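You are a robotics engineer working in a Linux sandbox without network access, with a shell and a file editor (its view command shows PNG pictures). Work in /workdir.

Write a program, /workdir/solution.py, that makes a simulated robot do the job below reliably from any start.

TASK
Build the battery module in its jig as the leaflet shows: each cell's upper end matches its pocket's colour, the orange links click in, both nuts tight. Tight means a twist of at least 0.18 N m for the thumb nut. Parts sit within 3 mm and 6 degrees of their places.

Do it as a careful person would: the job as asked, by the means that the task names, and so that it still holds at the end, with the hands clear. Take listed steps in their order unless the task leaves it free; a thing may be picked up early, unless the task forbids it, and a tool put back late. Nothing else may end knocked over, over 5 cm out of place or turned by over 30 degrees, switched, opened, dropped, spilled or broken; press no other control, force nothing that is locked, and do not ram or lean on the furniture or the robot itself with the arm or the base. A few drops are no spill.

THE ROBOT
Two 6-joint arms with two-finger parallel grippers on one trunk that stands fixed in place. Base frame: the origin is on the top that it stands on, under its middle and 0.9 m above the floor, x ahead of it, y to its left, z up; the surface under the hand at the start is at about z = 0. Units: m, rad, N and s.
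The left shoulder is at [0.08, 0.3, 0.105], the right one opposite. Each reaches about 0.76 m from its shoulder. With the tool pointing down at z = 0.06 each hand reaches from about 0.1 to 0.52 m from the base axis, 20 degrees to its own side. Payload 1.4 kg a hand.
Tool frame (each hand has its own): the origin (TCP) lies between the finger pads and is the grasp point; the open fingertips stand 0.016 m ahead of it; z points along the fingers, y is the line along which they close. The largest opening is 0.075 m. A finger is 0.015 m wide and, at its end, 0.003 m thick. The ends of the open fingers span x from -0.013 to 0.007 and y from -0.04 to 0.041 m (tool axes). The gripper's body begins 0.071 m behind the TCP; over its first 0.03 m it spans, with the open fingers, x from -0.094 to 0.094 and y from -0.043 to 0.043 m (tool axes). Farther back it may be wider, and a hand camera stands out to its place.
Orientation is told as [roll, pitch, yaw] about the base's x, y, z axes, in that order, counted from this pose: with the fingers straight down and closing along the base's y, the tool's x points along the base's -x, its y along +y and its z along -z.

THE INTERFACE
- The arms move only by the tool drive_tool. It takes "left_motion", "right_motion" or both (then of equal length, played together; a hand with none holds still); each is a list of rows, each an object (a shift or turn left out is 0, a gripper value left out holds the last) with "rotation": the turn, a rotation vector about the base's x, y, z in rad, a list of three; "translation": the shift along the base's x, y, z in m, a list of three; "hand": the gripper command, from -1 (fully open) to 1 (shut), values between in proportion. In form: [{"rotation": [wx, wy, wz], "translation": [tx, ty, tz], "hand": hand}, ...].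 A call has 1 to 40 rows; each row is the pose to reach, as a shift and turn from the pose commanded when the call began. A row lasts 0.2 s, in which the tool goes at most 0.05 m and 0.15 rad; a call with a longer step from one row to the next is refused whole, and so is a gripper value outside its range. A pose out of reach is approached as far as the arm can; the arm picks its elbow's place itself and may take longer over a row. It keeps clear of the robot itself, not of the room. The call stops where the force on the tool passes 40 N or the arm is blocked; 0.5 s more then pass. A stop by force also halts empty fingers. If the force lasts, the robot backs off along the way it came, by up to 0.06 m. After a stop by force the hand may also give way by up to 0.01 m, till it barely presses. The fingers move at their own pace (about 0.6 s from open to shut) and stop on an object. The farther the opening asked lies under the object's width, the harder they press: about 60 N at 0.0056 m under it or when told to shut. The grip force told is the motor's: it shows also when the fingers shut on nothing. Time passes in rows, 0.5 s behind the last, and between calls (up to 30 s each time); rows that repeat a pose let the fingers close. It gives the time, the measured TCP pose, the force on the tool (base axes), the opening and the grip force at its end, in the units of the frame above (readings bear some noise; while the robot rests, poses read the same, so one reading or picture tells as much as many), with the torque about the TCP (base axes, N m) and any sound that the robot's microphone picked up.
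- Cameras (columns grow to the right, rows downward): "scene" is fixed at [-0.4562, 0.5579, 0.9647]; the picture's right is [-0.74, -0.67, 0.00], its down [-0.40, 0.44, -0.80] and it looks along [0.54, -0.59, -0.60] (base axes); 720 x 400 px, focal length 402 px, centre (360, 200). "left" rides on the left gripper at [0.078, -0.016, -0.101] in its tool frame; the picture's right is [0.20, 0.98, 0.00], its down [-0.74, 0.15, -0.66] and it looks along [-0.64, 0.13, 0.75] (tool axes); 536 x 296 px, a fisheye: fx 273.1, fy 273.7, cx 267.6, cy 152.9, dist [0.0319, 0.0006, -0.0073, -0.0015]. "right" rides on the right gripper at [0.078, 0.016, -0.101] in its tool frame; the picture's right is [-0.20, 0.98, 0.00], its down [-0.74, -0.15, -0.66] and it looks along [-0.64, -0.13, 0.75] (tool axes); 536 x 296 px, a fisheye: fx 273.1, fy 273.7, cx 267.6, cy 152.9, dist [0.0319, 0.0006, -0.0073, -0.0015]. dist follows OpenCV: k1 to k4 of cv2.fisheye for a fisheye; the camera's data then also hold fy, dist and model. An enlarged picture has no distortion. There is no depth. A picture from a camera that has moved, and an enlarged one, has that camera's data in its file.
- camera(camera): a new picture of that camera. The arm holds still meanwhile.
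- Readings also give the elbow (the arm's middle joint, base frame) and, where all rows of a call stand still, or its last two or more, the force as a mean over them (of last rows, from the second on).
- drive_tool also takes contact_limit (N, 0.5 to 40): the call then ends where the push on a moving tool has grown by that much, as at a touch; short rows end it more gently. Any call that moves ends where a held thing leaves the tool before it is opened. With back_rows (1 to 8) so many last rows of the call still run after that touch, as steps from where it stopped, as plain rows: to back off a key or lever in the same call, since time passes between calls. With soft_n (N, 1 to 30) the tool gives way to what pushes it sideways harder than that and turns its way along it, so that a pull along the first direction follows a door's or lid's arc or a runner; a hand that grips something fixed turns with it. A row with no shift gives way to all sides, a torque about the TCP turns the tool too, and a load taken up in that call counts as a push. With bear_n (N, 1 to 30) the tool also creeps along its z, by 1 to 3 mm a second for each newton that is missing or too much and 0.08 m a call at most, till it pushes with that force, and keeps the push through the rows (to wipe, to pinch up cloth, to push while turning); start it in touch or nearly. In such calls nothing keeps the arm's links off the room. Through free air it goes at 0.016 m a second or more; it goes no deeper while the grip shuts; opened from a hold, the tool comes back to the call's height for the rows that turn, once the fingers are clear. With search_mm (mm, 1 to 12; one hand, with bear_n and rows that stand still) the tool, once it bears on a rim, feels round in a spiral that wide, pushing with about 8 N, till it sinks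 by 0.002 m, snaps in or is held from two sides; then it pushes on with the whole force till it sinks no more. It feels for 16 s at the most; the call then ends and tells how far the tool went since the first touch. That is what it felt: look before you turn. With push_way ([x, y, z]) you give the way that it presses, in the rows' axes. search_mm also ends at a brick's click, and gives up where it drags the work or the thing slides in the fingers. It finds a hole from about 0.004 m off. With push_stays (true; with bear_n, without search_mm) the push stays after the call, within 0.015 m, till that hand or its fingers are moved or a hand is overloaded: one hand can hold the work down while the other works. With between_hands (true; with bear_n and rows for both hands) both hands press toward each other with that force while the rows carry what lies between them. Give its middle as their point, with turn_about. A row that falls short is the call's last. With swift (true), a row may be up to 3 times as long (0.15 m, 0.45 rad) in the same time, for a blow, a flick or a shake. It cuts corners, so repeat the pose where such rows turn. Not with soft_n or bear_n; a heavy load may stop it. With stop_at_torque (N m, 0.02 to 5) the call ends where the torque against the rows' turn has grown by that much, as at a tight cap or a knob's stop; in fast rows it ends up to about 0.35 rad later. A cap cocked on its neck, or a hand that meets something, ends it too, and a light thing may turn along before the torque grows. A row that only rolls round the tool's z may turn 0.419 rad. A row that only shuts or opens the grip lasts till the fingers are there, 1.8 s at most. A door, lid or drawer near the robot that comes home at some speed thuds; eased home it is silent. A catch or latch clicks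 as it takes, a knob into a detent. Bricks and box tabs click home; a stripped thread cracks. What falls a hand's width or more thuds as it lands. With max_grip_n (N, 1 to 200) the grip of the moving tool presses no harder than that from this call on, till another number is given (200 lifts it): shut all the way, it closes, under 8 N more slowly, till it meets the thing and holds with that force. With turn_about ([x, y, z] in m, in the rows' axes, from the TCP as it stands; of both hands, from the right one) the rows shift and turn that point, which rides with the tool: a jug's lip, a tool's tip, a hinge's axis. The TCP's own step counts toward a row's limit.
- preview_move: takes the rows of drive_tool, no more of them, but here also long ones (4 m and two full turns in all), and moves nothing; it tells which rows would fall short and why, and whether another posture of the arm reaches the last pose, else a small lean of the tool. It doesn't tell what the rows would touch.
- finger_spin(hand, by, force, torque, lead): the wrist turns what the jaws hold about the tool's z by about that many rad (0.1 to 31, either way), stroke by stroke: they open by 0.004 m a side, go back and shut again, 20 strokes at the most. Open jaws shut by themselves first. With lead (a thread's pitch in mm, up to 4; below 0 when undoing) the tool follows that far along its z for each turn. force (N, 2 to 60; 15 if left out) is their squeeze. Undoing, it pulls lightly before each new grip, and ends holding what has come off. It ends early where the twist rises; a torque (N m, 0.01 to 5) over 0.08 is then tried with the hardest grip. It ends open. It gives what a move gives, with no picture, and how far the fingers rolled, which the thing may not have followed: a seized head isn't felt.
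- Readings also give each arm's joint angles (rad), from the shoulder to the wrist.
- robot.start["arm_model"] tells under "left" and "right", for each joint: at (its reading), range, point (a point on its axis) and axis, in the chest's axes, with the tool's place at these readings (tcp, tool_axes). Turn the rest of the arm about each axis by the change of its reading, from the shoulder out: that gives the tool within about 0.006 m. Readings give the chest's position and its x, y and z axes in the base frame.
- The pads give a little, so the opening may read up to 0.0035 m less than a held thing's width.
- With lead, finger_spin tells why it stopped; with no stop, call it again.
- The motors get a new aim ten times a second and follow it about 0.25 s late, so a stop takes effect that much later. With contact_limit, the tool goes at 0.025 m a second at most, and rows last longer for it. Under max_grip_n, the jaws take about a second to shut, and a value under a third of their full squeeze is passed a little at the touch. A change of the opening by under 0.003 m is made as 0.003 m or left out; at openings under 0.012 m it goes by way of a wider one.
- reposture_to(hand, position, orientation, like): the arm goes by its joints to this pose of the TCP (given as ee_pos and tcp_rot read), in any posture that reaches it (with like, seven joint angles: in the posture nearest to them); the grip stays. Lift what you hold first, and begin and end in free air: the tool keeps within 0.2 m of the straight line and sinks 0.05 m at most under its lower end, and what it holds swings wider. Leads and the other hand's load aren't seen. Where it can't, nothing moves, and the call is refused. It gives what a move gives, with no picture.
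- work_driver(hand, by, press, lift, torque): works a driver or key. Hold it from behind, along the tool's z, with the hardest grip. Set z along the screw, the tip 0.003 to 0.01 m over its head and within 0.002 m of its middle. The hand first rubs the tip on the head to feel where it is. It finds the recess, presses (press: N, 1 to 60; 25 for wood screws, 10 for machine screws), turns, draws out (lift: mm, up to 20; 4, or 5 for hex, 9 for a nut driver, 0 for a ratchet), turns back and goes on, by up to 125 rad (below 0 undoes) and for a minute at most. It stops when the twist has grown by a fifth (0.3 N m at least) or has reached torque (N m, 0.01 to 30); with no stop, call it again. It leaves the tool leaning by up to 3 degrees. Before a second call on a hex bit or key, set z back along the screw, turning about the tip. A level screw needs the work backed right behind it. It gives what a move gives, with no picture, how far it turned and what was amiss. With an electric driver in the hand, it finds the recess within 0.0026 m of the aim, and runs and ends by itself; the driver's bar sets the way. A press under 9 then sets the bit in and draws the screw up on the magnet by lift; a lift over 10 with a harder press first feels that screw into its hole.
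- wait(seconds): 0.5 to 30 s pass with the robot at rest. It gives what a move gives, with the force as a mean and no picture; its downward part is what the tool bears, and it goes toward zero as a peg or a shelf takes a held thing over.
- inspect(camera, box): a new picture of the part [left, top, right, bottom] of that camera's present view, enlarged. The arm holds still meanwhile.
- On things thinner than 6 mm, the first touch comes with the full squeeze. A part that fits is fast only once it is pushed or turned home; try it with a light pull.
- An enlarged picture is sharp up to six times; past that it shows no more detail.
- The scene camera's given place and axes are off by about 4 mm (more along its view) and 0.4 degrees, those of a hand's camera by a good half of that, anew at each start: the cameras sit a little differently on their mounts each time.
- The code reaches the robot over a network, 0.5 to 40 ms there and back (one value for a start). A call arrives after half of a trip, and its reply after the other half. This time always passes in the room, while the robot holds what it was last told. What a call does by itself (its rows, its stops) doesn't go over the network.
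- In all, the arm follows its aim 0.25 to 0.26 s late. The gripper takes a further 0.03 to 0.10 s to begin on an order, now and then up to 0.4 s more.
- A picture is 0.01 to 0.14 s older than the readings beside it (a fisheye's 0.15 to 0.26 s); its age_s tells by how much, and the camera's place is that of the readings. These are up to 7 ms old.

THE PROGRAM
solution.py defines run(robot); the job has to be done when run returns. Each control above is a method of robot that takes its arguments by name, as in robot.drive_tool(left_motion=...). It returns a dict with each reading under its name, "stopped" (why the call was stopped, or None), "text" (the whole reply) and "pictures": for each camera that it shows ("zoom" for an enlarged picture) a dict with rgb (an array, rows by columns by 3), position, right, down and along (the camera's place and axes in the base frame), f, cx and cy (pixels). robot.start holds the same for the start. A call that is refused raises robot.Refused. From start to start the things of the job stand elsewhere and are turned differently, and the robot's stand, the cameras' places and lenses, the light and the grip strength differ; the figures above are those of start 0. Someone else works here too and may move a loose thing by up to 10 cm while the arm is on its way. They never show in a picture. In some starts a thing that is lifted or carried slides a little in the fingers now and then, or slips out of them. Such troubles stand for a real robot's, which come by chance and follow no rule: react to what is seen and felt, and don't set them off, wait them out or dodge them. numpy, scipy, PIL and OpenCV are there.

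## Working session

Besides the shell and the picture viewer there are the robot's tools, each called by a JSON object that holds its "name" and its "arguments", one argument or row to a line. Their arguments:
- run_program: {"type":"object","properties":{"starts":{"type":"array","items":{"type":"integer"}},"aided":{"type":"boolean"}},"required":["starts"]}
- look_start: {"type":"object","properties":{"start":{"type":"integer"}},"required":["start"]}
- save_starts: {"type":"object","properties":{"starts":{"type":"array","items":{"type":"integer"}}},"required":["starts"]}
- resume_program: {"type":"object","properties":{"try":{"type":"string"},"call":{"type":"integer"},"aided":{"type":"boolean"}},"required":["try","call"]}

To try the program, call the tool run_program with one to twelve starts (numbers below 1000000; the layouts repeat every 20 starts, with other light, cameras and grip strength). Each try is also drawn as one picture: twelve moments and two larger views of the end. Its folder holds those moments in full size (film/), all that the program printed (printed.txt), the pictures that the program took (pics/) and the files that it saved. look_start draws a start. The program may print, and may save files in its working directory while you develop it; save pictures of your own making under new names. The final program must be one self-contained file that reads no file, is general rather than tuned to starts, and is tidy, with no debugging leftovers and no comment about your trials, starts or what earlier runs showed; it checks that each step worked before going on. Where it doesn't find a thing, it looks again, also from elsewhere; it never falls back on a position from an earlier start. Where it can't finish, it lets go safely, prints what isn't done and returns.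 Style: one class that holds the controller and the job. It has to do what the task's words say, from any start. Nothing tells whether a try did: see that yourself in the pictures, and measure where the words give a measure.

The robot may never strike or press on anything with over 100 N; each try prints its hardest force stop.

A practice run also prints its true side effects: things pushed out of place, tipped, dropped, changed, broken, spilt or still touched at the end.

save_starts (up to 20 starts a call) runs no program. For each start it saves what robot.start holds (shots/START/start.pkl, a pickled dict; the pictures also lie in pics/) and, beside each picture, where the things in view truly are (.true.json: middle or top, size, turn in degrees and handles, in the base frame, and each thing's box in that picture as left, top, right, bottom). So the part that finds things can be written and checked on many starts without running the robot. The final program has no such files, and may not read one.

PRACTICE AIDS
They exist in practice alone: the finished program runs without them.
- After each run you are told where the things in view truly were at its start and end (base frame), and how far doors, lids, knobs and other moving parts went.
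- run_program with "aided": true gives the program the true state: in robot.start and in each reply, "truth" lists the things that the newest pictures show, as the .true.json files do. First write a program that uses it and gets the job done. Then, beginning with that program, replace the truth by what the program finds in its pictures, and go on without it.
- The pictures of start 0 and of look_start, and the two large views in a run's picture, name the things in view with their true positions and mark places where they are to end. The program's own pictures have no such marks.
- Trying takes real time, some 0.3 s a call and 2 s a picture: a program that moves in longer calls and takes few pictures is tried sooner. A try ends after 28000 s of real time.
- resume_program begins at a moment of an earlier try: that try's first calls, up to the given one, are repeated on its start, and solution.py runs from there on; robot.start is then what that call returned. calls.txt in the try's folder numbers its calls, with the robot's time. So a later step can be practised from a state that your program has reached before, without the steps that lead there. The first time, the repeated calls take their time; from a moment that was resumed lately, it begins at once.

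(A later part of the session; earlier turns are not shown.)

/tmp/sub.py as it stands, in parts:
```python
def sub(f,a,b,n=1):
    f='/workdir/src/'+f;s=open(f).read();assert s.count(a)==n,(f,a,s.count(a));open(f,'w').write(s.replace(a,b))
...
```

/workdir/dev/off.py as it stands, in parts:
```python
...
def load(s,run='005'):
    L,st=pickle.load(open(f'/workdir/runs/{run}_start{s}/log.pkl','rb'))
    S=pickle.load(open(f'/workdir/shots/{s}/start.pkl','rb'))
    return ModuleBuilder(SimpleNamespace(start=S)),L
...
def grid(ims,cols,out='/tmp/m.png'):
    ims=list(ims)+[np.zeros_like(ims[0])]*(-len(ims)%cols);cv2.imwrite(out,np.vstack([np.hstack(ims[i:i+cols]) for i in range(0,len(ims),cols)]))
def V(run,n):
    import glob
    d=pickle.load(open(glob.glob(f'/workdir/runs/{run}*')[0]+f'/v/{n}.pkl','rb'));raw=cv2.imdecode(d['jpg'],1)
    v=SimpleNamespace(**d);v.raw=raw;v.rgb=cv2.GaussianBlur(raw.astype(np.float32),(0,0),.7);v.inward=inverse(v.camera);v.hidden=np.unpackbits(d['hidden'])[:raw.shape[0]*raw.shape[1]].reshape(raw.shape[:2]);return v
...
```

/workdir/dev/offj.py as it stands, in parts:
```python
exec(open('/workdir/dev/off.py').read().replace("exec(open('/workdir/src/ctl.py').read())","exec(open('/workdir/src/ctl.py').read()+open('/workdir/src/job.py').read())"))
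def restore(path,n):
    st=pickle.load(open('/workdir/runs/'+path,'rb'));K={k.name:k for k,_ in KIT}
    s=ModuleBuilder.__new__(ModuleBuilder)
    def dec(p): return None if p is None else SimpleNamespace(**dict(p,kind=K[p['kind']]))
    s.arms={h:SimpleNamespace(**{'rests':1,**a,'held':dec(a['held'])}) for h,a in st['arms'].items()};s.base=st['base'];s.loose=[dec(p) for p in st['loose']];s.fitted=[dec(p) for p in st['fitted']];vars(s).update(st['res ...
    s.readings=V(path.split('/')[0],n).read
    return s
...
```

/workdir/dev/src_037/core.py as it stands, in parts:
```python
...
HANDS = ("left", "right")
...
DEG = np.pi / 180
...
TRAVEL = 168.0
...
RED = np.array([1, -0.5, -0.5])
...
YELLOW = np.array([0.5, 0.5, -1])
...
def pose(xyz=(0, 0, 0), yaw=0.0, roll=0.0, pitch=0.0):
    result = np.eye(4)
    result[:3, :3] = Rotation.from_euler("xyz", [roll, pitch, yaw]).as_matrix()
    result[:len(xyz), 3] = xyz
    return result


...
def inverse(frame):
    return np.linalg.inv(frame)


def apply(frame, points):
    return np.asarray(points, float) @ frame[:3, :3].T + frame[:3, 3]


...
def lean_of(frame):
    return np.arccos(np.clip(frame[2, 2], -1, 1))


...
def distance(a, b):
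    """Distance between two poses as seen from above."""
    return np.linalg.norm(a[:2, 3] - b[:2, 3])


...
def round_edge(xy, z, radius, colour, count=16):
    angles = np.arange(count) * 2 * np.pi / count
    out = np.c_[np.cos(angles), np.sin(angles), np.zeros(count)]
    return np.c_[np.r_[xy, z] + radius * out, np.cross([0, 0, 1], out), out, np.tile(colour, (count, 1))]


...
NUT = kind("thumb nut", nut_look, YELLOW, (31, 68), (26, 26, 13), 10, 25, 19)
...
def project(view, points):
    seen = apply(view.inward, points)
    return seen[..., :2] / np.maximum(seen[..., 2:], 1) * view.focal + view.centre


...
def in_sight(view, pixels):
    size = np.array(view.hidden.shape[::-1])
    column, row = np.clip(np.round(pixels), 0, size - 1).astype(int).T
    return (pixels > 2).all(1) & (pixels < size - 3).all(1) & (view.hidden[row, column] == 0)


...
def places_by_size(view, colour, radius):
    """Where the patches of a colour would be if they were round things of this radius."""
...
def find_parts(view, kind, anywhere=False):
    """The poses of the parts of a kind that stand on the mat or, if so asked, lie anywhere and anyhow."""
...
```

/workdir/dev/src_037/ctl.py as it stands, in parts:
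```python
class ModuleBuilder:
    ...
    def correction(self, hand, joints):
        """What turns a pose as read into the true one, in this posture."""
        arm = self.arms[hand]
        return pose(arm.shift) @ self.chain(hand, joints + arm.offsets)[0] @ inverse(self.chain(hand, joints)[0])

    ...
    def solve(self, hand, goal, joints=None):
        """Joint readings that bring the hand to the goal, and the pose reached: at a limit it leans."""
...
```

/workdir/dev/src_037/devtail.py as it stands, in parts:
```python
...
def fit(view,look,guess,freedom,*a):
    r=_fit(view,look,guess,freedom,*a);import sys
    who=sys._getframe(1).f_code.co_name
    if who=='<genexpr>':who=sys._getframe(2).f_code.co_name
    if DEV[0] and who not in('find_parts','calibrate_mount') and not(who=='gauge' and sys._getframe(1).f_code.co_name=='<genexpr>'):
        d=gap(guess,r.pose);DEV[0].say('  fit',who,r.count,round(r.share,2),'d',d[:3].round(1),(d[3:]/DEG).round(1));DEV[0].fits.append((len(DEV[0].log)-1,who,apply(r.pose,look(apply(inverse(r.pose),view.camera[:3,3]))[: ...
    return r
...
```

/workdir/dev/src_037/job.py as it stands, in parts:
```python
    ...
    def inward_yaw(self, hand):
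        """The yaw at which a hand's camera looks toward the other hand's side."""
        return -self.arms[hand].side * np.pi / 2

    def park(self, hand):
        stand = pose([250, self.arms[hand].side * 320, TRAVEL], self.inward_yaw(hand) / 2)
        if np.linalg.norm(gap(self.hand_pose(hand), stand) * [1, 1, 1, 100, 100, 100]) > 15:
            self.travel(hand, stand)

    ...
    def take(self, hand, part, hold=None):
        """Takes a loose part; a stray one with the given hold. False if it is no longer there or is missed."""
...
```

```bash
cd /workdir; python3 - <<'E'
exec(open('/tmp/sub.py').read())
sub('/workdir/src/job.py','stand = pose([250, self.arms[hand].side * 320, TRAVEL], self.inward_yaw(hand) / 2)','stand = pose([250, self.arms[hand].side * 380, TRAVEL], self.inward_yaw(hand) / 4)')
E
grep -n "380, TRAVEL" src/job.py; for r in runs/0[23]*; do n=$(ls $r/v 2>/dev/null | wc -l); [ $n -gt 0 ] && echo $r $n $(grep -c "PLAN thumb" $r/dev.txt); done | awk '{printf "%s:%s:%s ", $1,$2,$3}' | sed 's#runs/##g'; echo; cat dev/off.py dev/offj.py; cat src/drop.py src/x4.py src/x5.py
```

```text
020_start2:10:0 021_start2:25:0 022_start2:43:0 023_start0:169:0 023_start1:62:0 023_start3:74:0 023_start4:61:0 024_start1:171:0 024_start3:156:0 024_start4:188:0 024_start5:195:0 024_start6:178:0 024_start7:212:0 025_start28:212:0 025_start31:218:0 025_start33:216:0 026_start31:46:0 027_start114:219:0 027_start115:196:0 027_start116:219:0 027_start117:71:0 027_start118:213:0 027_start119:218:0 028_start117:20:0 029_start31:179:0 030_start31:235:0 031_start31:30:0 032_start31:1231:36 033_start31:112:0 034_start120:266:0 034_start121:365:0 034_start122:437:0 034_start123:303:0 035_start124:224:0 039_start1:222:0 039_start154:211:0 039_start156:221:0 039_start159:222:0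 
import pickle,sys,time
exec(open('/workdir/src/core.py').read());exec(open('/workdir/src/ctl.py').read())
np.set_printoptions(precision=2,suppress=True,linewidth=170)
def load(s,run='005'):
    L,st=pickle.load(open(f'/workdir/runs/{run}_start{s}/log.pkl','rb'))
    S=pickle.load(open(f'/workdir/shots/{s}/start.pkl','rb'))
    return ModuleBuilder(SimpleNamespace(start=S)),L
def vw(b,l): b.readings=l['read'];return b.new_view(l['h'],l['pic'])
def draw(view,items=(),sc=1.,mask=False,gam=1):
    im=(255*(np.clip(view.rgb[...,::-1],0,255)/255)**gam).astype(np.uint8)
    if mask:im[view.hidden>0]=im[view.hidden>0]//2+np.uint8([60,0,60])
    im=cv2.resize(im,None,fx=sc,fy=sc,interpolation=cv2.INTER_CUBIC if sc>1 else cv2.INTER_AREA)
    for look,T in items:
        P=look(apply(inverse(T),view.camera[:3,3]))[:,:3] if callable(look) else look
        for u in project(view,apply(T,P)):
            if np.abs(u).max()<3000: cv2.circle(im,tuple(np.round(((u+.5)*sc-.5)*16).astype(int)),12,(0,255,0),-1,cv2.LINE_AA,4)
    return im
def grid(ims,cols,out='/tmp/m.png'):
    ims=list(ims)+[np.zeros_like(ims[0])]*(-len(ims)%cols);cv2.imwrite(out,np.vstack([np.hstack(ims[i:i+cols]) for i in range(0,len(ims),cols)]))
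def V(run,n):
    import glob
    d=pickle.load(open(glob.glob(f'/workdir/runs/{run}*')[0]+f'/v/{n}.pkl','rb'));raw=cv2.imdecode(d['jpg'],1)
    v=SimpleNamespace(**d);v.raw=raw;v.rgb=cv2.GaussianBlur(raw.astype(np.float32),(0,0),.7);v.inward=inverse(v.camera);v.hidden=np.unpackbits(d['hidden'])[:raw.shape[0]*raw.shape[1]].reshape(raw.shape[:2]);return v
def show(run,ns,cols,sc=.7,gam=1,out='/tmp/m.png'):
    ims=[]
    for n in ns:
        v=V(run,n);v.rgb=v.raw;im=draw(v,sc=sc,gam=gam);cv2.putText(im,f'{n} {v.tag}',(3,14),0,.45,(0,255,255),1);ims.append(im)
    grid(ims,cols,out)
def bundle(views,model,par,T0,free,sig=(.5,.5,.4,.1*DEG,.1*DEG,.2*DEG),Ws=(12,8,5,3,2,2),thr=None):
    par=dict(par);n=len(free);x=np.r_[[par[k] for k in free],np.zeros(3+6*len(views))]
    def un(x):
        g=SimpleNamespace(**dict(par,**dict(zip(free,x))));T=T0@pose(x[n:n+2],x[n+2])
        return g,[T@from_twist(x[n+3+6*j:][:6]) for j in range(len(views))]
    for W in Ws:
        g,Ts=un(x);ms=[]
        for v,T in zip(views,Ts):
            eye=apply(inverse(T),v.camera[:3,3]);E=model(g,eye);k=in_sight(v,project(v,apply(T,E[:,:3])));P,q,nn,ok=match_edges(v,E,T,W);ms.append((eye,np.where(k)[0][ok],q[ok],nn[ok]))
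        def f(x):
            g,Ts=un(x);r=np.concatenate([((project(v,apply(T,model(g,eye)[i,:3]))-q)*nn).sum(1) for v,T,(eye,i,q,nn) in zip(views,Ts,ms)]);c=W/6
            return np.r_[np.sign(r)*c*np.sqrt(np.log1p((r/c)**2)),(x[n+3:].reshape(-1,6)/sig).ravel()*.5,(x[:n]-[par[k] for k in free])*.02]
        r=least_squares(f,x,x_scale=np.r_[np.ones(n),1,1,.02,np.tile(sig,len(views))],max_nfev=8);x=r.x
    g,Ts=un(x);print({k:round(float(v),2) for k,v in zip(free,x)},'pos',(T0@pose(x[n:n+2]))[:2,3],'med',np.median(np.abs(r.fun)).round(2))
    return g,Ts
def rect(v,T,hx,hy,z,ppm=4):
    x,y=np.meshgrid(np.arange(hx,-hx,-1/ppm),np.arange(hy,-hy,-1/ppm),indexing='ij');uv=project(v,apply(T,np.stack([x,y,0*x+z],-1))).astype(np.float32)
    return cv2.remap(v.raw[...,::-1].copy(),uv[...,0],uv[...,1],cv2.INTER_CUBIC)
import os; os.system('rm -f /tmp/m.png')
def overlay(run,n,k,T,fr=LYING,half=(110,110),sc=2,look=None,ws=(10,6,3,2)):
    v=V(run,n) if isinstance(run,str) else run;look=look or k.look;f=fit(v,look,T,fr,ws)
    E=look(apply(inverse(f.pose),v.camera[:3,3]));P,q,nn,ok=match_edges(v,E,f.pose,2);u=project(v,apply(f.pose,P));miss=np.abs(((u-q)*nn).sum(1))
    c=(u.mean(0)*sc).astype(int);v.rgb=v.raw;im=draw(v,sc=sc)
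    for a,o,m in zip(u,ok,miss):cv2.circle(im,tuple(((a+.5)*sc).astype(int)),1,(0,255,0) if o and m<1.2 else (0,255,255),-1)
    im=cv2.copyMakeBorder(im,999,999,999,999,0);c+=999;im=im[c[1]-half[1]:c[1]+half[1],c[0]-half[0]:c[0]+half[0]].copy()
    cv2.putText(im,f'{n}: {f.count} {f.share:.2f}',(3,14),0,.45,(255,0,255),1);return im
exec(open('/workdir/dev/off.py').read().replace("exec(open('/workdir/src/ctl.py').read())","exec(open('/workdir/src/ctl.py').read()+open('/workdir/src/job.py').read())"))
def restore(path,n):
    st=pickle.load(open('/workdir/runs/'+path,'rb'));K={k.name:k for k,_ in KIT}
    s=ModuleBuilder.__new__(ModuleBuilder)
    def dec(p): return None if p is None else SimpleNamespace(**dict(p,kind=K[p['kind']]))
    s.arms={h:SimpleNamespace(**{'rests':1,**a,'held':dec(a['held'])}) for h,a in st['arms'].items()};s.base=st['base'];s.loose=[dec(p) for p in st['loose']];s.fitted=[dec(p) for p in st['fitted']];vars(s).update(st['rest'])
    s.readings=V(path.split('/')[0],n).read
    return s
def P(T): return np.r_[T[:3,3],Rotation.from_matrix(T[:3,:3]).as_euler('xyz')/DEG].round(1)
def droprun(robot,first,last,kinds,seed,chance=1.0,calls=(0,1,1,2,2,2),times=0):
    rng=np.random.default_rng(seed);plan=dict(left=None,takes=0)
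    real=robot.drive_tool;B=[None]
    class R:
        start=robot.start;Refused=robot.Refused
        def __getattr__(w,n): return getattr(robot,n)
        def drive_tool(w,**k):
            b=B[0];h='left' if 'left_motion' in k else 'right';held=b.arms[h].held
            if held and plan['left'] is not None and plan['take']<=plan['takes']:
                if plan['left']<=0:
                    rows=k[h+'_motion'];j=int(rng.integers(max(0,len(rows)-3) if plan['first'] else 0,max(1,len(rows)-1)));rows+=[dict(rows[-1]) for _ in range(4)];rows[:]=rows[:40]
                    rows[j]['hand']=1-2*(held.kind.span+4)/WIDEST;rows[min(j+4,len(rows)-1)]['hand']=1.
                    b.say('SABOTAGE',held.kind.name,j,len(rows));plan['left']=None
                else: plan['left']-=1
            return real(**k)
    def steps(b):
        B[0]=b
        for h in HANDS: b.reset_aim(h)
        build_in,take=b.build_in,b.take
        def take2(*a):
            plan['takes']+=1;return take(*a)
        def build2(kind,seat,insert):
            if kind.name in kinds and rng.random()<chance:
                c=int(rng.choice(calls));plan.update(left=c,first=c==0,takes=0,take=1+int(kind in(LINK,NUT,LID) and rng.random()<.5))
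            n=b.ncall;more=[times]
            def insert2(seat):
                if kind.name in kinds and more[0] and plan['left'] is None:
                    more[0]-=1;plan.update(left=int(rng.choice((0,1,1,1))),first=False,take=0)
                return insert(seat)
            try: build_in(kind,seat,insert2);print('ok',kind.name,b.ncall-n,end='; ')
            except RuntimeError as e:
                b.say('FAILED',traceback.format_exc());print('FAILED',kind.name,b.ncall,e,end='; ')
                if kind in PLATES: raise
                for h in HANDS: b.clear_hand(h)
            plan['left']=None;b.checkpoint(str(b.ncall))
        b.build_in,b.take=build2,take2
        for n in STAGES[STAGES.index(first):STAGES.index(last)+1]: getattr(b,n)();audit(b,n)
        for h in HANDS: b.clear_hand(h)
    devrun(R(),steps)
RESUME='030_start31/ck_684.pkl'
def run(robot):
    def steps(b):
        for h in HANDS: b.reset_aim(h)
        b.build_in(LINK,pose([0,56,LINK_SEAT]),b.insert_link)
        print('done')
    devrun(robot,steps)
RESUME='025_start31/ck_fit_lid.pkl';MAXCALLS=420
def run(robot): droprun(robot,'fit_nuts','fit_nuts',('thumb nut',),3,calls=(1,2,2),times=2)Traceback (most recent call last):
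  File "<stdin>", line 2, in <module>
  File "<string>", line 2, in sub
FileNotFoundError: [Errno 2] No such file or directory: '/workdir/src//workdir/src/job.py'
```

```bash
cd /workdir; cat /tmp/sub.py; python3 - <<'E'
exec(open('/tmp/sub.py').read())
sub('job.py','stand = pose([250, self.arms[hand].side * 320, TRAVEL], self.inward_yaw(hand) / 2)','stand = pose([250, self.arms[hand].side * 380, TRAVEL], self.inward_yaw(hand) / 4)')
E
grep -n "380, TRAVEL" src/job.py; python3 - <<'E'
exec(open('/workdir/dev/offj.py').read())
v=V('039_start156',200);print([t for t in v.truth if 'nut' in t['name']])
import glob
for run in ('032_start31','033_start31','031_start31'):
    n=len(glob.glob(f'/workdir/runs/{run}/v/*'));c={}
    for i in range(n):
        d=pickle.load(open(f'/workdir/runs/{run}/v/{i}.pkl','rb'))
        for t in d['truth'] or []:
            if 'nut' in t['name']: c.setdefault(int(round(t['tilt']/30)*30),[]).append(i)
    print(run,{k:(len(x),x[:3],x[-1]) for k,x in c.items()})
E
```

```text
def sub(f,a,b,n=1):
    f='/workdir/src/'+f;s=open(f).read();assert s.count(a)==n,(f,a,s.count(a));open(f,'w').write(s.replace(a,b))
def swap(f,name,new):
    import re
    f='/workdir/src/'+f;s=open(f).read();m=re.search(r'^( *)def '+name+r'\(',s,re.M);i=m.start();ind=m[1]
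    e=re.compile(r'\n\n+(?= {0,%d}\S)'%len(ind)).search(s,i);j=e.start()+1 if e else len(s)
    open(f,'w').write(s[:i]+new.lstrip('\n')+s[j:])
14:        stand = pose([250, self.arms[hand].side * 380, TRAVEL], self.inward_yaw(hand) / 4)
[]
032_start31 {}
033_start31 {}
031_start31 {}
```

```bash
cd /workdir; cat > /tmp/n1.py <<'E'
exec(open('/workdir/dev/offj.py').read())
import glob,json
b=restore('039_start156/ck_fit_lid.pkl',150)
def clean_views(run,b,first):
    S={h:json.load(open(f'/workdir/runs/{run}/pics/000_{h}.json')) for h in HANDS}
    def cam(j):
        T=pose(1000*np.array(j['position']));T[:3,:3]=Rotation.from_matrix(np.c_[j['right'],j['down'],j['along']]).as_matrix();return T
    nom={h:inverse(b.arms[h].tool)@cam(S[h]) for h in HANDS}
    for f in sorted(glob.glob(f'/workdir/runs/{run}/pics/*_zoom.png'),key=lambda f:int(f.split('/')[-1].split('_')[0])):
        n=int(f.split('/')[-1].split('_')[0])
        if n<first: continue
        j=json.load(open(f[:-3]+'json'));C=cam(j)
        h=min(HANDS,key=lambda h:abs(j['f']-F[h]))
        a=b.arms[h];o,s=a.offsets,a.shift;a.offsets,a.shift=0*o,0*s;lim=a.limits;a.limits=lim+[-.1,.1];a.limits[2,0]=.3
        read=C@inverse(nom[h]);q,_=b.solve(h,read,a.home);a.offsets,a.shift,a.limits=o,s,lim
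        hand=b.correction(h,q)@read;camera=hand@a.mount;raw=cv2.imread(f)[...,::-1].copy()
        yield n,SimpleNamespace(raw=raw,rgb=cv2.GaussianBlur(raw.astype(np.float32),(0,0),.7),focal=j['f'],centre=np.array([j['cx'],j['cy']])-.5,camera=camera,inward=inverse(camera),hand=hand,hidden=np.zeros(raw.shape[:2],np.uint8),h=h)
F={'right':json.load(open('/workdir/runs/038_start156/pics/984_zoom.json'))['f'],'left':json.load(open('/workdir/runs/038_start156/pics/1040_zoom.json'))['f']}
print(F)
out=[]
def add(tag,v):
    for T in find_parts(v,NUT,True):
        c=project(v,apply(T,[0,0,8]));r=15*v.focal/apply(v.inward,T[:3,3])[2]+14
        if not in_sight(v,c[None]).all() or distance(T,v.camera)>220 or T[0,3]>410: continue
        x0,y0=np.maximum(c-2*r,0).astype(int);x1,y1=(c+2*r).astype(int)
        w=SimpleNamespace(raw=v.raw[y0:y1,x0:x1].copy(),rgb=v.rgb[y0:y1,x0:x1].copy(),hidden=v.hidden[y0:y1,x0:x1].copy(),focal=v.focal,centre=v.centre-[x0,y0],camera=v.camera,inward=v.inward,hand=v.hand)
        out.append((tag,w,T))
for n,v in clean_views('038_start156',b,940): add(f'c{n}',v)
print(len(out));pickle.dump(out,open('/tmp/nuts_c.pkl','wb'))
out=[];t=time.time()
for run,step in (('032_start31',4),('033_start31',2)):
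    for i in range(0,len(glob.glob(f'/workdir/runs/{run}/v/*')),step):
        v=V(run,i)
        if v.tag!='tighten': add(f'{run[1:3]}:{i}',v)
print(len(out),time.time()-t);pickle.dump(out,open('/tmp/nuts_d.pkl','wb'))
E
timeout 570 python3 /tmp/n1.py
```

```text
{'right': 340.9, 'left': 340.9}
71
177 380.45613288879395
```

```bash
cd /workdir; sed -i "s/h=min(HANDS,key=lambda h:abs(j\['f'\]-F\[h\]))/h='right' if C[1,3]<-50 else 'left'/" /tmp/n1.py; sed -i '/^out=\[\];t=time/,$d' /tmp/n1.py; timeout 500 python3 /tmp/n1.py; cat > /tmp/n2.py <<'E'
exec(open('/workdir/dev/offj.py').read())
def crop(tag,v,T,S=110,txt=''):
    c=project(v,apply(T,[0,0,8]));r=19*v.focal/apply(v.inward,T[:3,3])[2]
    M=np.array([[S/2/r,0,S/2-c[0]*S/2/r],[0,S/2/r,S/2-c[1]*S/2/r]]);im=cv2.warpAffine(v.raw[...,::-1],M,(S,S),flags=cv2.INTER_CUBIC)
    cv2.putText(im,tag,(1,10),0,.35,(255,255,255),1);cv2.putText(im,f'{lean_of(T)/DEG:.0f} {txt}',(1,S-3),0,.38,(255,255,255),1);return im
E
cat > /tmp/n3.py <<'E'
exec(open('/tmp/n2.py').read())
D=pickle.load(open('/tmp/nuts_c.pkl','rb'))+pickle.load(open('/tmp/nuts_d.pkl','rb'));print(len(D))
grid([crop(str(i),v,T,100) for i,(tag,v,T) in enumerate(D)],18)
E
python3 /tmp/n3.py
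```

```text
{'right': 340.9, 'left': 340.9}
72
249
```

View /tmp/m.png

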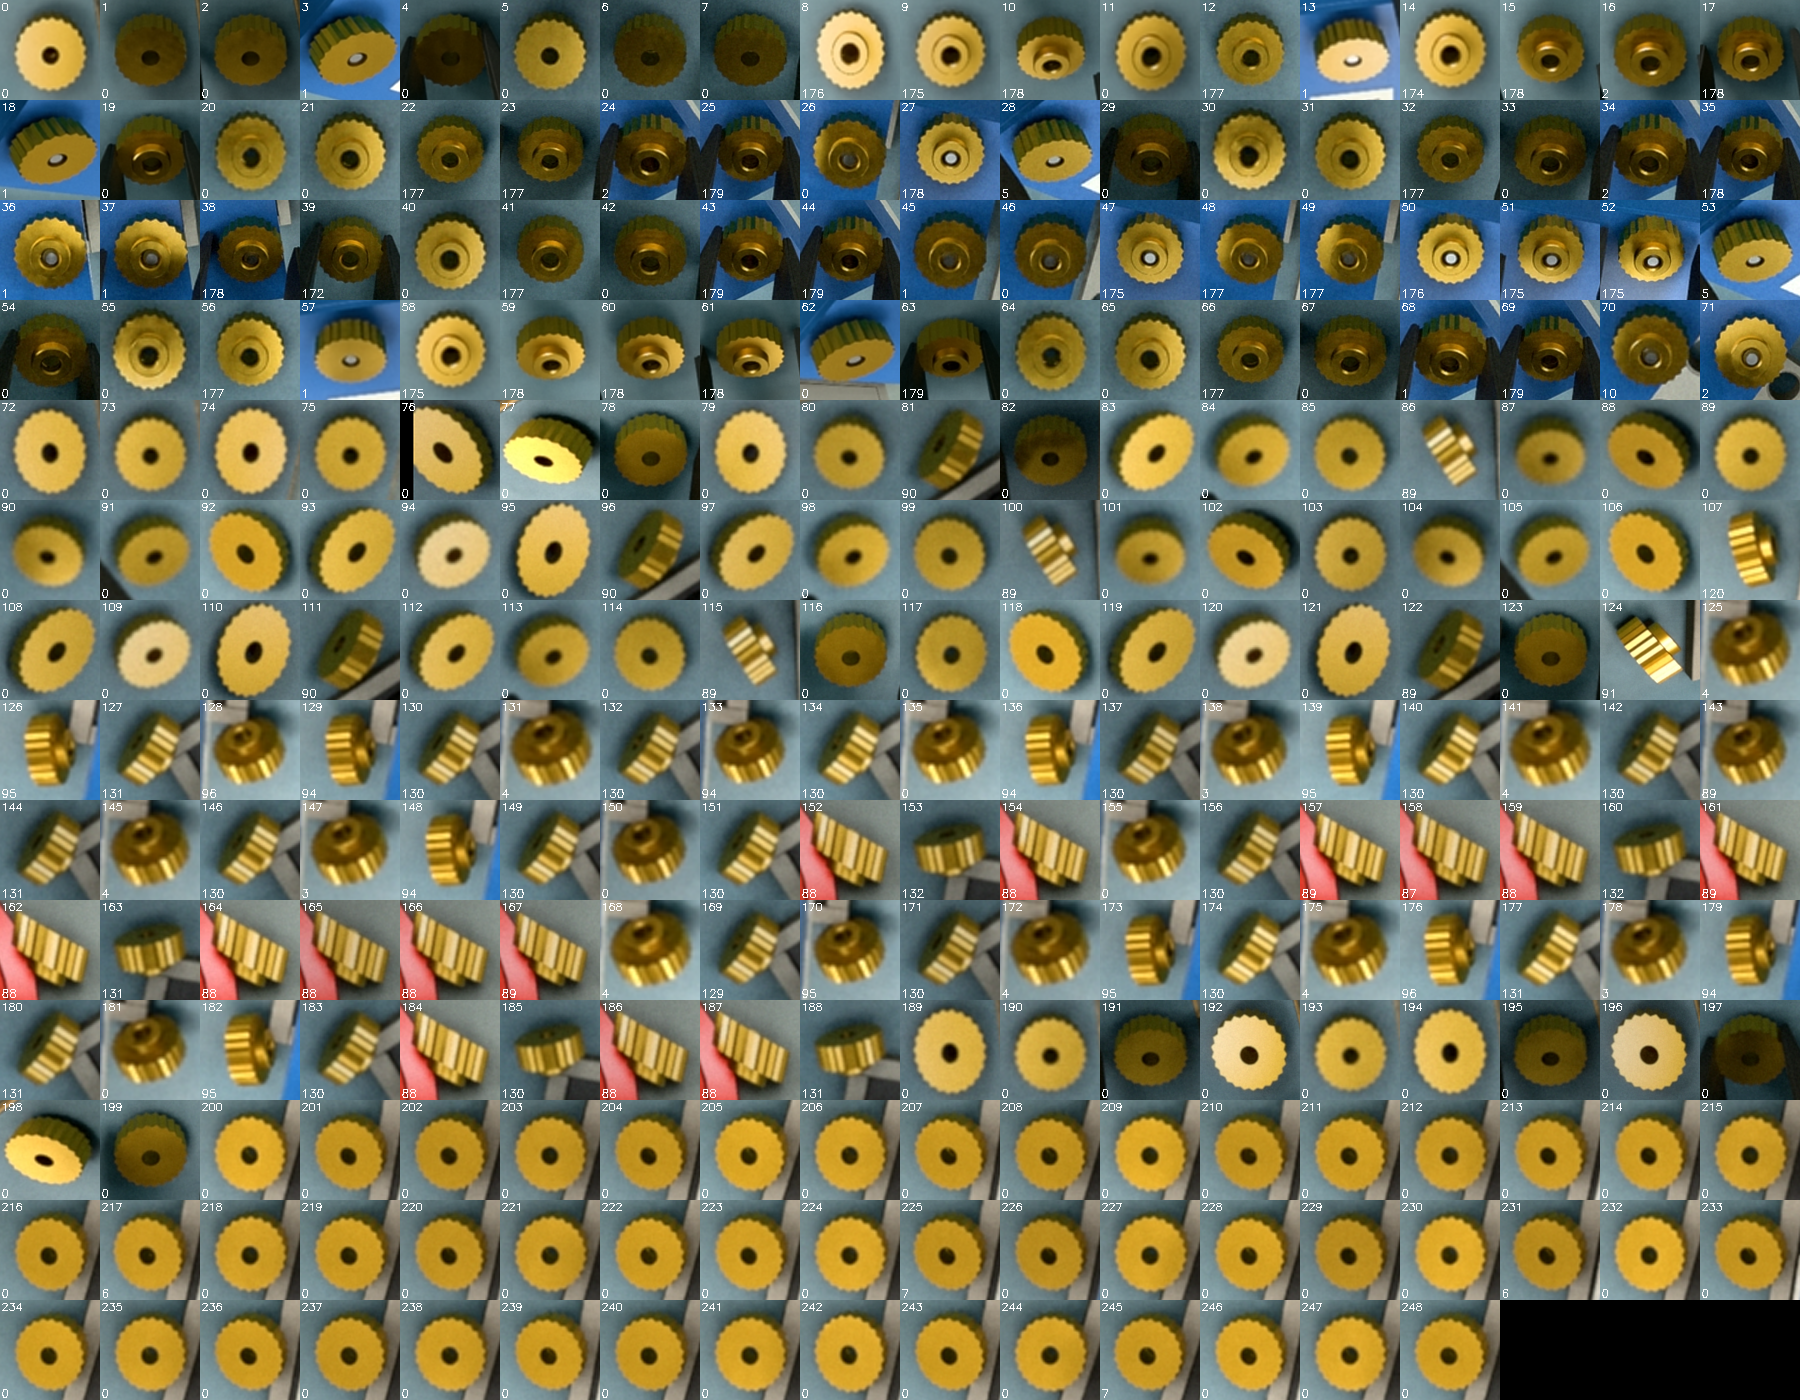

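```bash
cd /workdir; cat > /tmp/n4.py <<'E'
exec(open('/workdir/dev/offj.py').read())
import glob,re
out=[]
for r in sorted(glob.glob('/workdir/runs/02[457]_*')+glob.glob('/workdir/runs/03[59]_*')):
    run=r.split('/')[-1];fits=pickle.load(open(r+'/fits.pkl','rb'))[0] if os.path.exists(r+'/fits.pkl') else []
    N=len(glob.glob(r+'/v/*'));log=open(r+'/dev.txt').read()
    ns={int(m)-1 for m in re.findall(r' p(\d+)\] noticed.*thu',log)}
    m=re.search(r' p(\d+)\] >> take.*thumb',log)
    if m: ns|=set(range(int(m[1]),N))
    k=0
    for n in sorted(ns):
        try: v=V(run+'/',n) if False else V(run,n)
        except Exception as e: continue
        if v.tag=='tighten' and n%3: continue
        Ts=find_parts(v,NUT)
        if m and n>=int(m[1]):
            for q in places_by_size(v,YELLOW,13.3):
                f=fit(v,NUT.look,pose(q-[0,0,8]),(8,8,8,2*DEG,2*DEG,.01),(14,9,5,3,2))
                if f.share>.7 and f.whole>.5 and f.pose[2,3]>25: Ts.append(f.pose)
        for T in Ts:
            c=project(v,apply(T,[0,0,8]));rr=15*v.focal/apply(v.inward,T[:3,3])[2]+14
            if not in_sight(v,c[None]).all() or distance(T,v.camera)>220 or T[0,3]>410: continue
            x0,y0=np.maximum(c-2*rr,0).astype(int);x1,y1=(c+2*rr).astype(int)
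            out.append((f'{run}:{n}',SimpleNamespace(raw=v.raw[y0:y1,x0:x1].copy(),rgb=v.rgb[y0:y1,x0:x1].copy(),hidden=v.hidden[y0:y1,x0:x1].copy(),focal=v.focal,centre=v.centre-[x0,y0],camera=v.camera,inward=v.inward,hand=v.hand),T));k+=1
    print(run,k,end='; ',flush=True)
pickle.dump(out,open('/tmp/nuts_u.pkl','wb'))
E
timeout 570 python3 /tmp/n4.py
```

```text
024_start1 37; 024_start3 28; 024_start4 69; 024_start5 38; 024_start6 38; 024_start7 100; 025_start28 84; 025_start31 107; 025_start33 92; 027_start114 83; 027_start115 42; 027_start116 82; 027_start117 15; 027_start118 82; 027_start119 90; 035_start124 69; 039_start1 44; 039_start154 78; 039_start156 87; 039_start159 96; 
```

```bash
cd /workdir; cat > /tmp/n5.py <<'E'
exec(open('/tmp/n2.py').read())
C=pickle.load(open('/tmp/nuts_c.pkl','rb'));D=pickle.load(open('/tmp/nuts_d.pkl','rb'));U=pickle.load(open('/tmp/nuts_u.pkl','rb'))
up={0,1,2,3,4,5,6,7,13,18,28,53,57,62}
FL=[c for i,c in enumerate(C) if i not in up];UP=[c for i,c in enumerate(C) if i in up]+U
def samples(v,T,r0=5,r1=9.5):
    eye=apply(inverse(T),v.camera[:3,3]);R=np.arange(r0,r1+.01,.5)
    P=np.stack([round_edge([0,0],13*(eye[2]>0),r,RED,48)[:,:3] for r in R]);u=project(v,apply(T,P)).astype(np.float32)
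    return cv2.remap(v.rgb,u[...,0],u[...,1],cv2.INTER_LINEAR)[...,:2].sum(2)
def m1(v,T,r0=5,r1=9.5,k=4):
    s=samples(v,T,r0,r1);s=s.reshape(len(s),-1,k).mean(2);x=np.arange(len(s));c=np.polyfit(x,s,1);res=s-(np.outer(x,c[0])+c[1])
    return np.median(res.std(0)/s.mean(0))
def m2(v,T,r0=5,r1=9.5,k=4):
    s=samples(v,T,r0,r1);s=s.reshape(len(s),-1,k).mean(2);return np.median(s.std(0)/s.mean(0))
def m3(v,T,r0=5,r1=9.5,k=4):
    s=samples(v,T,r0,r1);s=s.reshape(len(s),-1,k).mean(2);return np.median(np.abs(s[:-4]-2*s[2:-2]+s[4:]).max(0)/s.mean(0))
if __name__=='__main__':
  for m in (m1,m2,m3):
    for a in ((5,9.5,4),(4.5,9,4),(5,8.5,4),(5,8.5,2),(4.5,8,4)):
        f=np.array([m(v,T,*a) for _,v,T in FL]);u=np.array([m(v,T,*a) for _,v,T in UP])
        print(m.__name__,a,'flipped',(100*np.percentile(f,[0,10,50])).round(1),'upright',(100*np.percentile(u,[50,90,97,99,100])).round(1))
  u=np.array([m1(v,T) for _,v,T in UP]);f=np.array([m1(v,T) for _,v,T in FL])
  grid([crop(UP[i][0][1:].replace('_start','_'),*UP[i][1:],110,f'{100*u[i]:.1f}') for i in np.argsort(-u)[:48]]+[crop(FL[i][0],*FL[i][1:],110,f'{100*f[i]:.1f}') for i in np.argsort(f)[:16]],16)
E
python3 /tmp/n5.py
```

```text
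m1 (5, 9.5, 4) flipped [2.8 3.7 5.8] upright [nan nan nan nan nan]
m1 (4.5, 9, 4) flipped [2.8 4.1 7.2] upright [0.4 1.1 1.4 1.8 2.5]
m1 (5, 8.5, 4) flipped [2.5 3.3 5.2] upright [nan nan nan nan nan]
m1 (5, 8.5, 2) flipped [2.3 3.4 5.6] upright [nan nan nan nan nan]
m1 (4.5, 8, 4) flipped [2.4 3.6 6.9] upright [0.4 1.  1.3 1.6 2. ]
m2 (5, 9.5, 4) flipped [ 3.7  4.7 10.2] upright [nan nan nan nan nan]
m2 (4.5, 9, 4) flipped [ 3.6  5.1 11.2] upright [0.9 2.8 3.8 4.5 6.8]
m2 (5, 8.5, 4) flipped [3.8 4.6 8.7] upright [nan nan nan nan nan]
m2 (5, 8.5, 2) flipped [3.8 4.9 9.6] upright [nan nan nan nan nan]
m2 (4.5, 8, 4) flipped [3.7 5.1 9.3] upright [0.8 2.3 3.1 3.7 6.4]
m3 (5, 9.5, 4) flipped [ 9.9 14.8 24.6] upright [nan nan nan nan nan]
m3 (4.5, 9, 4) flipped [10.  16.4 26.6] upright [1.4 4.1 5.4 6.3 9.3]
m3 (5, 8.5, 4) flipped [10.  14.6 24.3] upright [nan nan nan nan nan]
m3 (5, 8.5, 2) flipped [10.7 15.  24.9] upright [nan nan nan nan nan]
m3 (4.5, 8, 4) flipped [ 9.7 15.7 26.5] upright [1.3 3.9 5.1 5.9 9.1]/tmp/n5.py:11: RuntimeWarning: invalid value encountered in divide
  return np.median(res.std(0)/s.mean(0))
/tmp/n5.py:13: RuntimeWarning: invalid value encountered in divide
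  s=samples(v,T,r0,r1);s=s.reshape(len(s),-1,k).mean(2);return np.median(s.std(0)/s.mean(0))
/tmp/n5.py:15: RuntimeWarning: invalid value encountered in divide
  s=samples(v,T,r0,r1);s=s.reshape(len(s),-1,k).mean(2);return np.median(np.abs(s[:-4]-2*s[2:-2]+s[4:]).max(0)/s.mean(0))
```

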